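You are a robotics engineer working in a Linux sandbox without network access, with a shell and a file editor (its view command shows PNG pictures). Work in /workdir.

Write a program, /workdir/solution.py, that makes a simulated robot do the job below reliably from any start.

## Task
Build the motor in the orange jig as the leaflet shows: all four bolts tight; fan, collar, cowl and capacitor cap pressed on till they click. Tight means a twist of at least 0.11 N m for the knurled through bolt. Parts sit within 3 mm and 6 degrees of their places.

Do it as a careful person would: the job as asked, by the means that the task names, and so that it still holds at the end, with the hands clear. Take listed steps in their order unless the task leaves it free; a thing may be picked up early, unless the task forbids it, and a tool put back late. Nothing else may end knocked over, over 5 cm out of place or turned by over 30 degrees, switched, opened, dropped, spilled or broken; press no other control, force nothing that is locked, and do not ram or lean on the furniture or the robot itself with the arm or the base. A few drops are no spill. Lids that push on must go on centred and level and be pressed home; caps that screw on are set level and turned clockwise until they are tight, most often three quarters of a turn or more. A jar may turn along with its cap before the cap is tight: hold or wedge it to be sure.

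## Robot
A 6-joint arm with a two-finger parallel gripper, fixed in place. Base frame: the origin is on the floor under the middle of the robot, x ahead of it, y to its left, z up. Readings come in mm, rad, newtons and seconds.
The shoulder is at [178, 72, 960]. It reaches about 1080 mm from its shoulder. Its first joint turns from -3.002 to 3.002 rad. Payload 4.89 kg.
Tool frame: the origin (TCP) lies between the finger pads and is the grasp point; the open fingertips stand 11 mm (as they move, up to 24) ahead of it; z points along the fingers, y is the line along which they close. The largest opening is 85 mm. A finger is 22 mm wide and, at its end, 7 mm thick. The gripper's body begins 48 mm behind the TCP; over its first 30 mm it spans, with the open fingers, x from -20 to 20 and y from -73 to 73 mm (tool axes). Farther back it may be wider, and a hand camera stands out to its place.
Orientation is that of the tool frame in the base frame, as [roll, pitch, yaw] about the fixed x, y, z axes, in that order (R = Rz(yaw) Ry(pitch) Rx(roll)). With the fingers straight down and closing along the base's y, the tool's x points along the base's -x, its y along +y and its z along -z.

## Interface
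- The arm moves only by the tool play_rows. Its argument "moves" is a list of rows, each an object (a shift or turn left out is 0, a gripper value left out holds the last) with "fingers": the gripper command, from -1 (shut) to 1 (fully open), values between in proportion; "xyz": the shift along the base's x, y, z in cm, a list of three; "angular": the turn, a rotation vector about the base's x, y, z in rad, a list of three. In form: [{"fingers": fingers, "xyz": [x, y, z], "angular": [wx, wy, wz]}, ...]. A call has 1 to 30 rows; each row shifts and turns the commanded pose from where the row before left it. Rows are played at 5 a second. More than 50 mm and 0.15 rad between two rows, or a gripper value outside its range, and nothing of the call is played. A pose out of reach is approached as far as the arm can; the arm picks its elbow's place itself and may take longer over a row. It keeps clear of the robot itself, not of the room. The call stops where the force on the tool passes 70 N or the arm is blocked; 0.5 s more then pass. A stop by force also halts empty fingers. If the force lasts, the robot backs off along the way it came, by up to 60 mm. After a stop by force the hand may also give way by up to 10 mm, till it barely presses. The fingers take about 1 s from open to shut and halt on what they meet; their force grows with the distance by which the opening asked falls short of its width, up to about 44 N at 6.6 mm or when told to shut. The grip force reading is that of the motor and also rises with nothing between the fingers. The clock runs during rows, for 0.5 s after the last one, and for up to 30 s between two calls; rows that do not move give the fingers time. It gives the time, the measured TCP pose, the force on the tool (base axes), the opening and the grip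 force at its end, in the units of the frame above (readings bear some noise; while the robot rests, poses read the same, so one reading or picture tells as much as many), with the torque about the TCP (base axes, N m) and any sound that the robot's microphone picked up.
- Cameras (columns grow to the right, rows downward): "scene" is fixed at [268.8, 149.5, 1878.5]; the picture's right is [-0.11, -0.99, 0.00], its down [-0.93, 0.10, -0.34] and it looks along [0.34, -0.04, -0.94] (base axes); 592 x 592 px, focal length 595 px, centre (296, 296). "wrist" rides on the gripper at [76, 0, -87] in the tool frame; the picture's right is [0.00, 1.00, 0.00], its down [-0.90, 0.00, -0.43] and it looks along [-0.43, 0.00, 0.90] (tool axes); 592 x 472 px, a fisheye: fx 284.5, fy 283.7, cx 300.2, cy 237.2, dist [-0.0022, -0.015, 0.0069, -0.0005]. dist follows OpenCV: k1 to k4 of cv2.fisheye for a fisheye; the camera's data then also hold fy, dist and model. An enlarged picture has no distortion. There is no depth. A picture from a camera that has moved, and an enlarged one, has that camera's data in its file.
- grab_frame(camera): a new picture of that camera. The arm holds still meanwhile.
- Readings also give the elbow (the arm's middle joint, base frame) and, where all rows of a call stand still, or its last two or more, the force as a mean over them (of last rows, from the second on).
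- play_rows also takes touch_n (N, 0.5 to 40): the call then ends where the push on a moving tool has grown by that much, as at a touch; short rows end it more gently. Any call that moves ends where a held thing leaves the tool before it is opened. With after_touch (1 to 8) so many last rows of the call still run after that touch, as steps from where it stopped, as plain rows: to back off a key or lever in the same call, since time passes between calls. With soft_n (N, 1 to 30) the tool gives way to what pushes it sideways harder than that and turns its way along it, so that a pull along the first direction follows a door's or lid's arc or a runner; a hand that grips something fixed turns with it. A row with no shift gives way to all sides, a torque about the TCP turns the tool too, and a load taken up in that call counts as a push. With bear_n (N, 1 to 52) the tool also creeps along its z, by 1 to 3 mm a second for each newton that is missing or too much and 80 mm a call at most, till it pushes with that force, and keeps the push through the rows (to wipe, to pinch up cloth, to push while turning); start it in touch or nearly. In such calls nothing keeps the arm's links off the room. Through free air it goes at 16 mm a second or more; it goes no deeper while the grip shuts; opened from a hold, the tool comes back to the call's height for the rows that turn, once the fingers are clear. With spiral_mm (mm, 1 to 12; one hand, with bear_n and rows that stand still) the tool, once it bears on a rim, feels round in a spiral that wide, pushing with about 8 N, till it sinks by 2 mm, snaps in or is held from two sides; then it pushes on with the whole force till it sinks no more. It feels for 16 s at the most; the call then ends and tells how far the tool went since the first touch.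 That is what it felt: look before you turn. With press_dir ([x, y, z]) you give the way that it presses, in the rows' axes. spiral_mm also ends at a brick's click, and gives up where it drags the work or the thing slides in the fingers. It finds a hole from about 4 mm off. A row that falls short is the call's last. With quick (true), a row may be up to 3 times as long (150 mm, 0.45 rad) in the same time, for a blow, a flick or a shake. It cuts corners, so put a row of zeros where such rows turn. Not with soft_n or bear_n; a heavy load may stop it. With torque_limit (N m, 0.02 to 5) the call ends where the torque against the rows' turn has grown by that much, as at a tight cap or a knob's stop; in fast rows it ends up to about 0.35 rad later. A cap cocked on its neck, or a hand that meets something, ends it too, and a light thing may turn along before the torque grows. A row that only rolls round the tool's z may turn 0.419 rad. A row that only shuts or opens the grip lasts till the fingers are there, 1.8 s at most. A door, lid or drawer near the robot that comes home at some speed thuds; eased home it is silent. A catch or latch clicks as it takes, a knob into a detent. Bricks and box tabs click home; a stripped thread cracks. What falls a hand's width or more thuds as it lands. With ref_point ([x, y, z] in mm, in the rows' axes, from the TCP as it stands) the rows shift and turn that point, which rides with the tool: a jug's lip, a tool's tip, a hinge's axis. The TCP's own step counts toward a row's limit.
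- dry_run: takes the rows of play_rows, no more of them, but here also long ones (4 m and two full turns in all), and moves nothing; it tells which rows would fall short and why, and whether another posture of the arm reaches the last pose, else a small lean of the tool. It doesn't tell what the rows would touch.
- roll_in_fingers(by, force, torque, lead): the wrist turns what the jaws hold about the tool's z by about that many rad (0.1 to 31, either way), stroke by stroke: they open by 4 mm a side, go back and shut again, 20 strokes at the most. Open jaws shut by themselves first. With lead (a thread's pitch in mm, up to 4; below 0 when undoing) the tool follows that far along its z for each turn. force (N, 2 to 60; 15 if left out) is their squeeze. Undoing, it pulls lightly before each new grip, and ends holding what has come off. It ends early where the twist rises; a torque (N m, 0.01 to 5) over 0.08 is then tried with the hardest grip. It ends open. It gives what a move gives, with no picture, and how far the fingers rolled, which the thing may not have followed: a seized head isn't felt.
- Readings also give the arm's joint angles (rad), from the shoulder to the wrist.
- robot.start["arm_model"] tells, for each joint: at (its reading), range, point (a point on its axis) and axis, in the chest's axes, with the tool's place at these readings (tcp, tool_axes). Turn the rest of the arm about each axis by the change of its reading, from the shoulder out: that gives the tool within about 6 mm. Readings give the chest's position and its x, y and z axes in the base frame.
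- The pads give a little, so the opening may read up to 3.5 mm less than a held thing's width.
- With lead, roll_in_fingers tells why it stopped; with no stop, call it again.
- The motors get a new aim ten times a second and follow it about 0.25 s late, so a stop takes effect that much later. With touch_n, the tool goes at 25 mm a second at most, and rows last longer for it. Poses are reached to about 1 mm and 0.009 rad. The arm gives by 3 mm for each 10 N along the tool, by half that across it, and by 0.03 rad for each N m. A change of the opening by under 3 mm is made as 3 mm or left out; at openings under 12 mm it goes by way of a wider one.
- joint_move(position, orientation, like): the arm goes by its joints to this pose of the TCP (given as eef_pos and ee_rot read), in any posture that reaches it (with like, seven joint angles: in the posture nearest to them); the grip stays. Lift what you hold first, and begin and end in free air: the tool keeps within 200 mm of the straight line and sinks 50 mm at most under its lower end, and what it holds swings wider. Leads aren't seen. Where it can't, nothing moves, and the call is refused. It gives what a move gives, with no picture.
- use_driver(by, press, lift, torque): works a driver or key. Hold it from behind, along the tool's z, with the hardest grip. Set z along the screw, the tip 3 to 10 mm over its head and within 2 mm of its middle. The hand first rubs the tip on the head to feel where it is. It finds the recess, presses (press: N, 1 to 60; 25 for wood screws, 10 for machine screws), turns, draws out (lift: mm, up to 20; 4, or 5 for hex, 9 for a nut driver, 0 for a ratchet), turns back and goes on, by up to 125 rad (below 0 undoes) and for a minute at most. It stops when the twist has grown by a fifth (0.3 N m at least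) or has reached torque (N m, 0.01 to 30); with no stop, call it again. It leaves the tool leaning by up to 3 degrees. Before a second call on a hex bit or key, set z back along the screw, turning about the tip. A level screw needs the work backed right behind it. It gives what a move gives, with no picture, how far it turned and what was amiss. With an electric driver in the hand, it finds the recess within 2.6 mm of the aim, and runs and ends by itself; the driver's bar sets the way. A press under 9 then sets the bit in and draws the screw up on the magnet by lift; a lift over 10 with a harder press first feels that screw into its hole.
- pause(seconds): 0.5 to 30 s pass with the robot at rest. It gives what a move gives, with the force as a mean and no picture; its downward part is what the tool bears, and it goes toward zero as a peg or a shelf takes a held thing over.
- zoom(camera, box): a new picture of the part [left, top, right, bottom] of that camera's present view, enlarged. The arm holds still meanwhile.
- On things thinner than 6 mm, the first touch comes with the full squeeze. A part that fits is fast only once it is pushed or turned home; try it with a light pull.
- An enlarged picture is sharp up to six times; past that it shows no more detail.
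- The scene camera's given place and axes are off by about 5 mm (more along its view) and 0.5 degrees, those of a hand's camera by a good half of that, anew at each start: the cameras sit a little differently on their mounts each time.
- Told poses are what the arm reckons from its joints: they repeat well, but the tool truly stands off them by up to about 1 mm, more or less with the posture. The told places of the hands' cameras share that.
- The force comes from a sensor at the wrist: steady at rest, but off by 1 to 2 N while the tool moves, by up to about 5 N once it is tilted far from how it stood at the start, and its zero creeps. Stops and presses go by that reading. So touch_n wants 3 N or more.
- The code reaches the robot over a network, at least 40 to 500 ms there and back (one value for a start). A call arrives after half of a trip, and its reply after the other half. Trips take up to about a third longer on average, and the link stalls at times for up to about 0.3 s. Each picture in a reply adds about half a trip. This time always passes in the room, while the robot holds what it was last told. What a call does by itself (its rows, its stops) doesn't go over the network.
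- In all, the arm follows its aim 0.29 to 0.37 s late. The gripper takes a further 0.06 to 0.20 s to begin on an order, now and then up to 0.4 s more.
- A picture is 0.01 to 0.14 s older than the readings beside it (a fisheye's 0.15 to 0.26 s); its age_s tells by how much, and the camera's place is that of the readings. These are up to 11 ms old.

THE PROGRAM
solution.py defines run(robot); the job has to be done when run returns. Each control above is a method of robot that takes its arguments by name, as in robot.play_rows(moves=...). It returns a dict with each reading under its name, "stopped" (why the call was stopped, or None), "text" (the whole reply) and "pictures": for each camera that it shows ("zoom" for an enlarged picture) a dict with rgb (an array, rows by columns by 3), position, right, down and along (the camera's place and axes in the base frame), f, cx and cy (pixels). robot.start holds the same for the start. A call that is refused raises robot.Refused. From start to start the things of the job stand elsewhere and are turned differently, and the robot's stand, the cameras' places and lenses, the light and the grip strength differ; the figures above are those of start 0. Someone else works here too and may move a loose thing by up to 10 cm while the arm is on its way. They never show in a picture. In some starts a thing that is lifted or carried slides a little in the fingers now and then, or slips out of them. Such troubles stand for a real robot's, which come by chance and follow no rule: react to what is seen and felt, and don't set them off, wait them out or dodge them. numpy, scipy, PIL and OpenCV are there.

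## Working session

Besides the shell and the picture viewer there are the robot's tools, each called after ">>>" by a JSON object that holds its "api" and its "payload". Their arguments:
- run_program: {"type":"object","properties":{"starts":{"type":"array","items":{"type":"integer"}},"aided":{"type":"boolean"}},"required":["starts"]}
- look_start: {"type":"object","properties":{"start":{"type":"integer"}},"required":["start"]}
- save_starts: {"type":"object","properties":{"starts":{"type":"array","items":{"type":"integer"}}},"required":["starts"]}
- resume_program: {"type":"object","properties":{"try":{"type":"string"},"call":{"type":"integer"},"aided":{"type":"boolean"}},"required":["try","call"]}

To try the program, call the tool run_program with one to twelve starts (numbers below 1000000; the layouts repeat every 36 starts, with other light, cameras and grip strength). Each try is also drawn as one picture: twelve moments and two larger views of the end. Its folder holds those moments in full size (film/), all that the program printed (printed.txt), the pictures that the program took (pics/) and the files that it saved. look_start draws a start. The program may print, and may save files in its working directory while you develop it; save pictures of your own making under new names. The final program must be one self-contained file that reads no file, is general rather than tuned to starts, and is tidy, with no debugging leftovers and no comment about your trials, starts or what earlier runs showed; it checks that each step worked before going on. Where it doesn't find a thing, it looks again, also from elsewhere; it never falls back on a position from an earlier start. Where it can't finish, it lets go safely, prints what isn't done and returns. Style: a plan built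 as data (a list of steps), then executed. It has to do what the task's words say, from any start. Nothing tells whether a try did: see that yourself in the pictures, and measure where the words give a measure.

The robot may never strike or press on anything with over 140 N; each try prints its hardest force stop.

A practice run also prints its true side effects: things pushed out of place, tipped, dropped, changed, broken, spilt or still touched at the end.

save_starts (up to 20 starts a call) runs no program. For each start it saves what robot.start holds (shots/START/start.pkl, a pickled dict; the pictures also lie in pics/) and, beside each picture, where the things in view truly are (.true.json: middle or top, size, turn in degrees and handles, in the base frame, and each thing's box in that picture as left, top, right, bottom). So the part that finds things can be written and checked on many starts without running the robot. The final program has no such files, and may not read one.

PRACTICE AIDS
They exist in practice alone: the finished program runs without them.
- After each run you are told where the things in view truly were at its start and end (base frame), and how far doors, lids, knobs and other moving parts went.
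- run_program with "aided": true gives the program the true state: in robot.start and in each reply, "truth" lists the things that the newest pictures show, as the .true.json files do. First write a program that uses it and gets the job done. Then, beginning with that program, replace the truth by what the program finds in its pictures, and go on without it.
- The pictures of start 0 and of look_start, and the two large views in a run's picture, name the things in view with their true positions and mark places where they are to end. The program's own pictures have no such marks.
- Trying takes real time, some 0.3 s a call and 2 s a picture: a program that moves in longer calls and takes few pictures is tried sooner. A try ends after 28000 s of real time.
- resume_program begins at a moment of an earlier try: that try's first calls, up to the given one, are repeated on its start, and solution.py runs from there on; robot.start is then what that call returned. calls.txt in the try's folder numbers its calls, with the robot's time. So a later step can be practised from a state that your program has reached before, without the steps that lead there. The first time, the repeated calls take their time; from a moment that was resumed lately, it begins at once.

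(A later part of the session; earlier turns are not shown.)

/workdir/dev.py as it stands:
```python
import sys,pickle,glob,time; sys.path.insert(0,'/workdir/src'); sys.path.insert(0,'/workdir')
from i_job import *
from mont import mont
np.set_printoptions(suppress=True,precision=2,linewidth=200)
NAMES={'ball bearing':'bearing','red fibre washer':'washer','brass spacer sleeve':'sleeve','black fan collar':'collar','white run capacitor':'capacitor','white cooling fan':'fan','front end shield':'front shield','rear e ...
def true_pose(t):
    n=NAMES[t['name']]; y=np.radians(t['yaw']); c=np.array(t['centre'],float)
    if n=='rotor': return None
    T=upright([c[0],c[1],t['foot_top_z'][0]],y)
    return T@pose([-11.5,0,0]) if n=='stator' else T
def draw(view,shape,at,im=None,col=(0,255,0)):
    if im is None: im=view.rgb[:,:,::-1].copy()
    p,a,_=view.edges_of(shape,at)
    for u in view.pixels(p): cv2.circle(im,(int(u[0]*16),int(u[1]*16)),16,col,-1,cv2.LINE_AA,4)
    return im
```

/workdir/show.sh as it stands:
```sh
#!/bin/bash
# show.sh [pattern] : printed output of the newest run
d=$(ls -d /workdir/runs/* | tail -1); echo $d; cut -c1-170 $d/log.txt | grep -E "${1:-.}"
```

>>> {"api": "run_program", "payload": {"starts": [3]}}

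```text
start 3: the program ran to its end; ended at 1444 s after 961 calls; force stops 0; side effects: none; picture: runs/026_start3/film.png
truly, at the start (base frame, mm): front end shield middle [308.0, 516.0, 749.0], turned 133.0 degrees; ball bearing middle [442.0, 392.0, 744.0], turned -148.0 degrees; teal motor stator middle [448.0, 587.0, 777.0], turned -52.0 degrees; motor rotor middle [655.0, 168.0, 760.0], turned -109.0 degrees; brass spacer sleeve middle [606.0, 395.0, 749.0], turned -17.0 degrees; ball bearing middle [678.0, 352.0, 744.0], turned 94.0 degrees; red fibre washer middle [591.0, 203.0, 755.0], turned -40.0 degrees; rear end shield middle [267.0, 649.0, 750.0], turned -165.0 degrees; white run capacitor middle [531.0, 354.0, 767.0], turned 18.0 degrees; knurled through bolt middle [747.0, 399.0, 790.0], turned -45.0 degrees; knurled through bolt middle [769.0, 376.0, 790.0], turned -45.0 degrees; knurled through bolt middle [792.0, 354.0, 790.0], turned -45.0 degrees; knurled through bolt middle [815.0, 331.0, 790.0], turned -45.0 degrees; white cooling fan middle [629.0, 536.0, 751.0], turned -60.0 degrees; black fan collar middle [795.0, 480.0, 744.0], turned 125.0 degrees; teal fan cowl middle [308.0, 821.0, 769.0], turned 69.0 degrees
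truly, at the end (base frame, mm): front end shield middle [531.0, 488.0, 783.0], turned 135.0 degrees; teal motor stator middle [538.0, 480.0, 819.0], turned -45.0 degrees; motor rotor middle [531.0, 489.0, 826.0], turned 134.0 degrees; red fibre washer middle [530.0, 489.0, 864.0], turned -41.0 degrees; rear end shield middle [531.0, 488.0, 860.0], turned 135.0 degrees; white run capacitor middle [531.0, 354.0, 767.0], turned 18.0 degrees; knurled through bolt middle [577.0, 488.0, 828.0], turned 2.0 degrees; knurled through bolt middle [531.0, 535.0, 828.0], turned -2.0 degrees; knurled through bolt middle [484.0, 488.0, 828.0], turned 11.0 degrees; knurled through bolt middle [645.0, 341.0, 745.0], turned -95.0 degrees; white cooling fan middle [629.0, 536.0, 751.0], turned -60.0 degrees; black fan collar middle [795.0, 480.0, 744.0], turned 125.0 degrees; teal fan cowl middle [308.0, 821.0, 769.0], turned 69.0 degrees; black capacitor cap middle [815.0, 426.0, 747.0], turned 175.0 degrees; washer rest middle [591.0, 203.0, 747.0], turned -40.0 degrees; motor leaflet middle [744.0, 737.0, 873.0], turned -50.0 degrees
rotor upright in the rack: the rotor does not go in
rotor upright in the rack: the rotor does not go in
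rotor: the rotor does not go in
rotor: a part slipped out of the fingers
rotor: the rotor does not sit right
bolt 2: the bolt does not go in
bolt 4: the bolt does not go in
bolt 4: a part slipped out of the fingers
bolt 4: the bolt is not where it was
bolt 4: the bolt is not where it was
bolt 4: the bolt is not where it was
bolt 4: the bolt is not where it was
bolt 4: the bolt is not where it was
Not done: bolt 4, bolt 1 tight, bolt 3 tight, bolt 2 tight, bolt 4 tight, fan, collar, cowl, capacitor, capacitor cap, hands clear
```

```bash
cd /workdir; ./show.sh '^==|^!!|calib|scan|size|rest' | cut -c1-150
```

```text
/workdir/runs/026_start3
== jig at call 0, clock 0.0, real 0, cpu 0
   calibrated [1.68 1.12 2.14] [530.84 488.06 740.62] 0.89
== parts at call 16, clock 33.7, real 27, cpu 6
   #19 scan rack: moved [-0.05 -0.11  0.1 ] [-0.  -0.  -0.1] share 0.85 at [708.6 437.    0.2]
   #20 scan front shield: moved [ 3.1 -2.2 -0. ] [-0.  -0.  -0.7] share 0.16 at [864.7 618.8  -0. ]
   #21 scan stator: moved [-2.71 -1.94  0.  ] [0.  0.  0.3] share 0.29 at [443.9 595.9  -0. ]
   #22 scan fan: moved [ 0.03 -0.07  0.26] [-0.  0. -0.] share 0.89 at [628.7 536.    0.3]
   #23 scan capacitor: moved [-1.28 -0.52  0.08] [-0. -0. -0.] share 0.26 at [801.3 427.4   0.1]
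   #24 scan capacitor: moved [ 0.05 -0.78  0.04] [-0.1  0.  -0. ] share 0.20 at [686.5 457.1   0. ]
   #25 scan capacitor: moved [ 0.74 -1.01 -0.04] [-0.  0.  0.] share 0.24 at [802.8 427.   -0. ]
   #26 scan bearing: moved [-0.11 -0.24  0.02] [-0.  0. -0.] share 0.84 at [678.1 352.2   0. ]
   #27 scan bearing: moved [-0.01 -0.13  0.03] [ 0.  0. -0.] share 0.26 at [441.4 391.4   0. ]
   #28 scan bearing: moved [ 1.41  0.07 -0.01] [-0.  0.  0.] share 0.29 at [424.6 612.9  -0. ]
   #29 scan sleeve: moved [ 0.11 -0.02  0.01] [-0.  0. -0.] share 0.89 at [606.1 394.3   0. ]
   #30 scan cap: moved [-0.81  0.08 -0.02] [-0.  0.  0.] share 0.94 at [815.5 425.8  -0. ]
   #31 scan collar: moved [-0.44 -1.37  0.  ] [-0. -0. -0.] share 0.33 at [423.1 622.7  -0. ]
   #32 scan collar: moved [ 2.46  2.03 -0.  ] [ 0. -0.  0.] share 0.51 at [410.7 619.6  -0. ]
   #33 scan collar: moved [-0.77  2.87 -0.01] [-0. -0. -0.] share 0.23 at [492.3 585.6  -0. ]
   #36 scan rear shield: moved [-0.07  0.03  0.14] [-0.   0.   0.2] share 0.72 at [267.4 648.4   0.2]
   #37 scan rear shield: moved [ 0.36 -0.7  -0.  ] [0.  0.  0.4] share 0.13 at [309.4 515.7   0. ]
   #38 scan front shield: moved [ 0.89 -1.19  0.  ] [0.  0.  0.2] share 0.12 at [309.9 515.2   0. ]
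   #39 scan front shield: moved [-3.48 -0.99 -0.03] [0.  0.  0.2] share 0.20 at [854.  653.1  -0. ]
   #40 scan stator: moved [ 0.   -0.36 -0.  ] [0. 0. 0.] share 0.76 at [441.6 596.4  -0. ]
   #41 scan cowl: moved [ 0.05 -0.11  0.07] [ 0.  0. -0.] share 0.73 at [308.1 821.    0.1]
   #42 scan capacitor: moved [-0.08  0.5   0.01] [-0.  0.  0.] share 0.30 at [481.7 549.8   0. ]
   #43 scan capacitor: moved [-0.53 -1.39 -0.  ] [ 0. -0.  0.] share 0.09 at [544.  827.1  11.6]
   #44 scan capacitor: moved [-0.03 -0.09  0.01] [-0. -0. -0.] share 0.39 at [530.9 359.1   0. ]
   #45 scan bearing: moved [ 0.05 -0.15  0.01] [-0.  0. -0.] share 0.17 at [442.2 392.3   0. ]
   #46 scan collar: moved [-1.    0.25 -0.06] [0. 0. 0.] share 0.83 at [794.5 481.7  -0.1]
   #49 scan capacitor: moved [ 0.19 -0.49 -0.  ] [-0.  -0.  -0.6] share 0.29 at [288.  702.    5.6]
   #50 scan capacitor: moved [ 2.7  -0.72 -0.02] [-0.  0.  0.] share 0.22 at [416.4 641.7  -0. ]
   #53 scan front shield: moved [ 0.43 -0.45  0.11] [-0. -0.  0.] share 0.69 at [308.6 517.6   0.1]
   #54 scan capacitor: moved [-0.01  0.08  0.  ] [ 0. -0.  0.] share 0.28 at [538.1 552.2   0. ]
   #55 scan capacitor: moved [ 0.49 -0.12 -0.  ] [ 0.  -0.   0.5] share 0.19 at [231.2 605.8   3.4]
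   #56 scan capacitor: moved [-1.58  1.13 -0.  ] [0.  0.  0.7] share 0.22 at [354.7 510.9  10.6]
   #57 scan rotor: moved [ 3.43 -2.77 -2.27] [-0.6 -1.1  0.3] share 0.15 at [534.  569.2  18.1]
   #58 scan rotor: moved [ 2.97 -0.97 -5.08] [ 1.5 -0.8  1.9] share 0.10 at [511.2 756.7  17.7]
   #61 scan capacitor: moved [ 1.02 -0.49 -0.07] [ 0. -0. -0.] share 0.26 at [528.7 356.1  -0.1]
   #62 scan capacitor: moved [-0.25 -0.85 -0.  ] [0.  0.  0.5] share 0.30 at [515.7 362.7  14.1]
   #63 scan capacitor: moved [-0.02 -0.11 -0.  ] [0. 0. 1.] share 0.19 at [560.1 337.6  10.5]
   #64 scan rotor: moved [ 0.94 -1.76 -0.65] [-0.3 -0.1 -0.2] share 0.15 at [524.9 879.7  18.5]
   #67 scan capacitor: moved [0.65 0.21 0.1 ] [ 0.  0. -0.] share 0.80 at [531.5 353.8   0.1]
   #68 scan capacitor: moved [0.69 0.22 0.1 ] [ 0.  0. -0.] share 0.81 at [531.5 353.8   0.1]
   #69 scan rotor: moved [ 1.59 -1.22 -2.67] [-0.1 -0.5  0.2] share 0.42 at [734.4 142.8  14.5]
   #70 scan rotor: moved [ 3.4   2.48 -0.93] [ 0.2 -0.1  0.1] share 0.17 at [667.2 584.3  19.9]
   #71 scan bearing: moved [ 0.05 -0.22  0.02] [ 0.  0. -0.] share 0.93 at [442.  391.9   0. ]
   #72 scan washer: moved [ 0.68 -0.5   0.06] [-0. -0. -0.] share 0.50 at [595.7 201.4   0.1]
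   #73 scan washer: moved [ 0.23 -0.27  0.  ] [ 0.  0. -0.] share 0.78 at [592.2 203.9  14. ]
   #73 rest rest: moved [0. 0. 0.] [0. 0. 0.] share 0.77 at [592.1 203.9  -0.1]
   #76 scan rotor: moved [ 0.17  0.38 -0.02] [-0.2 -0.5  0.6] share 0.45 at [730.1 142.2  14.4]
   #77 scan rotor: moved [-0.68 -2.62 -0.91] [-0.6  0.5  0.2] share 0.26 at [683. 567.  14.]
   #80 scan rotor: moved [ 1.82  0.19 -0.37] [ 0.8 -0.3 -0.6] share 0.15 at [835.7 471.3   9.1]
   #83 scan rotor: moved [3.17 1.78 5.24] [ 1.4 -0.4 -0.6] share 0.18 at [384.7 571.8  25.2]
   #86 scan rotor: moved [ 0.37 -0.51 -1.48] [-0.3 -0.3  0. ] share 0.18 at [584.1 586.   20.3]
   #93 scan rotor: moved [-0.37  0.05  0.19] [ 0.2 -0.2 -0.3] share 0.24 at [569.7 486.   18.9]
   #96 scan rotor: moved [ 0.27 -0.78 -0.89] [0.  0.  0.1] share 0.46 at [732.1 142.4  19. ]
   #97 scan rotor: moved [-0.06 -0.22 -3.58] [-1.2  1.1  0.1] share 0.23 at [679.5 571.7  10.2]
   #103 size rotor: moved [-1.6   0.31  1.39] [0.3 0.8 0.1] share 0.43 at [730.5 142.8  20.4]
   #103 size rotor: moved [-1.6   0.31  1.39] [0.3 0.8 0.1] share 0.43 at [730.5 142.8  20.4]
   #103 size rotor: moved [-1.6   0.31  1.39] [0.3 0.8 0.1] share 0.43 at [730.5 142.8  20.4]
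== room in the jig at call 103, clock 151.4, real 176, cpu 62
== front shield at call 103, clock 151.4, real 176, cpu 62
== front bearing at call 118, clock 176.0, real 199, cpu 64
== stator at call 135, clock 197.1, real 218, cpu 65
== rotor upright in the rack at call 152, clock 222.5, real 243, cpu 66
!! rotor upright in the rack: the rotor does not go in
   #234 scan rotor: moved [ 0.06 -0.77 -1.74] [-0.  -0.  -0.3] share 0.41 at [732.2 144.5  15.8]
   #235 scan rotor: moved [-0.28  1.55 -2.87] [ 0.8 -0.4 -0.5] share 0.18 at [602.  442.5  18.3]
   #238 scan rotor: moved [-0.11 -1.91  0.29] [-0.1 -0.3 -0.7] share 0.48 at [731.1 143.9  17.9]
   #239 scan rotor: moved [-0.86 -1.8   2.36] [-0.2 -0.4  1.1] share 0.20 at [690.6 482.1  19.5]
   #245 size rotor: moved [-0.72 -0.59  2.46] [-0.2 -0.7 -0.1] share 0.40 at [730.4 143.3  20.4]
   #245 size rotor: moved [-0.72 -0.59  2.46] [-0.2 -0.7 -0.1] share 0.40 at [730.4 143.3  20.4]
   #245 size rotor: moved [-0.72 -0.59  2.46] [-0.2 -0.7 -0.1] share 0.40 at [730.4 143.3  20.4]
!! rotor upright in the rack: the rotor does not go in
   #324 scan rotor: moved [ 0.22 -1.27 -3.  ] [ 0.   0.1 -0.7] share 0.46 at [731.9 144.5  15. ]
   #330 size rotor: moved [-1.18 -0.49  5.36] [ 0.1  0.2 -0.1] share 0.44 at [730.7 144.   20.4]
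   #330 size rotor: moved [-1.18 -0.49  5.36] [ 0.1  0.2 -0.1] share 0.44 at [730.7 144.   20.4]
   #330 size rotor: moved [-1.18 -0.49  5.36] [ 0.1  0.2 -0.1] share 0.44 at [730.7 144.   20.4]
== rotor at call 347, clock 526.4, real 510, cpu 96
!! rotor: the rotor does not go in
!! rotor: a part slipped out of the fingers
!! rotor: the rotor does not sit right
== sleeve at call 475, clock 727.2, real 797, cpu 108
== rear bearing at call 490, clock 751.2, real 824, cpu 109
== washer at call 505, clock 774.8, real 848, cpu 111
== rear shield at call 520, clock 798.9, real 883, cpu 112
== bolt 1 at call 536, clock 826.9, real 917, cpu 114
== bolt 2 at call 580, clock 884.9, real 1028, cpu 117
!! bolt 2: the bolt does not go in
== bolt 3 at call 736, clock 1100.7, real 1395, cpu 128
== bolt 4 at call 776, clock 1154.4, real 1500, cpu 131
!! bolt 4: the bolt does not go in
!! bolt 4: a part slipped out of the fingers
   #875 scan bolt: moved [-1.47 -2.09  0.  ] [-0.  -0.  -1.9] share 0.31 at [737.5 393.4   5.2]
   #876 scan bolt: moved [-0.   -1.49 -0.  ] [-0. -0.  0.] share 0.35 at [691.6 332.2  13.7]
   #879 scan bolt: moved [-0.74 -1.26  0.  ] [ 0.   0.  -1.8] share 0.31 at [731.6 386.2   3.9]
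   #880 scan bolt: moved [-0.27 -2.04 -0.  ] [-0.  -0.   0.3] share 0.42 at [691.3 332.7   3.3]
   #881 scan bolt: moved [4.3  4.27 0.  ] [ 0.   0.  -3.3] share 0.28 at [773.5 371.3  -8.2]
   #887 size bolt: moved [-0.14  2.5  -0.91] [ 0.2  1.2 -0.2] share 0.39 at [691.2 335.2   2.4]
   #887 size bolt: moved [-0.14  2.5  -0.91] [ 0.2  1.2 -0.2] share 0.39 at [691.2 335.2   2.4]
   #887 size bolt: moved [-0.14  2.5  -0.91] [ 0.2  1.2 -0.2] share 0.39 at [691.2 335.2   2.4]
!! bolt 4: the bolt is not where it was
   #895 scan bolt: moved [1.38 0.24 0.  ] [-0.  -0.   0.2] share 0.29 at [737.3 393.4  -4.5]
   #896 scan bolt: moved [-0.29 -2.04 -0.  ] [0.  0.  0.2] share 0.47 at [691.7 331.7   9.3]
   #897 scan bolt: moved [-0.09 -0.88 -0.  ] [-0.   0.  -0.3] share 0.18 at [920.1 314.7  -5.4]
   #903 size bolt: moved [ 0.28  4.01 -2.35] [0.3 2.1 0.6] share 0.38 at [691.9 335.7   6.9]
   #903 size bolt: moved [ 0.28  4.01 -2.35] [0.3 2.1 0.6] share 0.38 at [691.9 335.7   6.9]
   #903 size bolt: moved [ 0.28  4.01 -2.35] [0.3 2.1 0.6] share 0.38 at [691.9 335.7   6.9]
!! bolt 4: the bolt is not where it was
   #909 scan bolt: moved [-2.81 -4.14 -0.  ] [ 0.   0.  -0.1] share 0.27 at [740.9 395.7  -1. ]
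   #910 scan bolt: moved [-0.63 -1.5  -0.  ] [0.  0.  0.1] share 0.32 at [690.8 331.3  10.3]
   #911 scan bolt: moved [-0.79  6.21  0.  ] [-0.  -0.   4.7] share 0.25 at [918.8 297.5  -6.2]
   #914 scan bolt: moved [6.27 4.88 0.  ] [-0. -0.  5.] share 0.32 at [742.2 394.3   3.8]
   #915 scan bolt: moved [-0.02 -2.3  -0.  ] [0.  0.  0.2] share 0.42 at [690.  333.3  -1.6]
   #916 scan bolt: moved [1.54 1.6  0.  ] [ 0.   0.  -1.1] share 0.34 at [769.1 368.6  -0.4]
   #922 size bolt: moved [1.4  3.02 4.08] [-0.3 -2.4  0.2] share 0.36 at [691.4 336.3   2.4]
   #922 size bolt: moved [1.4  3.02 4.08] [-0.3 -2.4  0.2] share 0.36 at [691.4 336.3   2.4]
   #922 size bolt: moved [1.4  3.02 4.08] [-0.3 -2.4  0.2] share 0.36 at [691.4 336.3   2.4]
!! bolt 4: the bolt is not where it was
   #928 scan bolt: moved [ 0.18 -0.4  -0.  ] [0.  0.  2.5] share 0.15 at [744.8 399.6   0.7]
   #929 scan bolt: moved [-0.57 -2.57 -0.  ] [-0.  -0.  -0.1] share 0.45 at [691.3 330.8  10.6]
   #930 scan bolt: moved [-0.47 -1.02 -0.  ] [-0.  -0.  -0.1] share 0.18 at [571.2 621.9  -5.3]
   #933 scan bolt: moved [ 4.35  3.21 -0.  ] [0.  0.  3.2] share 0.30 at [742.6 395.1   2.7]
   #934 scan bolt: moved [ 0.31  1.84 -0.  ] [0.  0.  0.5] share 0.42 at [690.4 336.4  -3. ]
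   #935 scan bolt: moved [ 0.53  0.59 -0.  ] [-0.  -0.  -0.1] share 0.30 at [770.3 369.6  -1.2]
   #941 size bolt: moved [-0.24 -2.91 -2.48] [0.3 1.6 0.4] share 0.40 at [690.1 333.5  -5.5]
   #941 size bolt: moved [-0.24 -2.91 -2.48] [0.3 1.6 0.4] share 0.40 at [690.1 333.5  -5.5]
   #941 size bolt: moved [-0.24 -2.91 -2.48] [0.3 1.6 0.4] share 0.40 at [690.1 333.5  -5.5]
!! bolt 4: the bolt is not where it was
   #948 scan bolt: moved [-1.21 -2.74 -0.  ] [0.  0.  0.7] share 0.11 at [741.8 396.1   0.8]
   #949 scan bolt: moved [-0.21 -1.28 -0.  ] [-0.  -0.   0.2] share 0.54 at [691.5 331.9   9.9]
   #950 scan bolt: moved [-0.81 -5.01  0.  ] [-0. -0. -2.] share 0.23 at [919.2 296.6  -5.2]
   #956 size bolt: moved [-0.15  3.5  -7.48] [0.8 5.4 0.4] share 0.38 at [691.3 335.4   2.4]
   #956 size bolt: moved [-0.15  3.5  -7.48] [0.8 5.4 0.4] share 0.38 at [691.3 335.4   2.4]
   #956 size bolt: moved [-0.15  3.5  -7.48] [0.8 5.4 0.4] share 0.38 at [691.3 335.4   2.4]
!! bolt 4: the bolt is not where it was
!! Not done: bolt 4, bolt 1 tight, bolt 3 tight, bolt 2 tight, bolt 4 tight, fan, collar, cowl, capacitor, capacitor cap, hands clear
```

```bash
cd /workdir && wc -l src/*.py devrun.py && ls runs | tail -5
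```

```text
  222 src/a_arm.py
  186 src/b_shapes.py
  230 src/c_vision.py
  136 src/d_bench.py
   72 src/e_finder.py
   31 src/f_eye.py
  247 src/g_hands.py
  182 src/h_scout.py
  245 src/i_job.py
   39 devrun.py
 1590 total
022_start0
023_start0
024_start0
025_start0
026_start3
```

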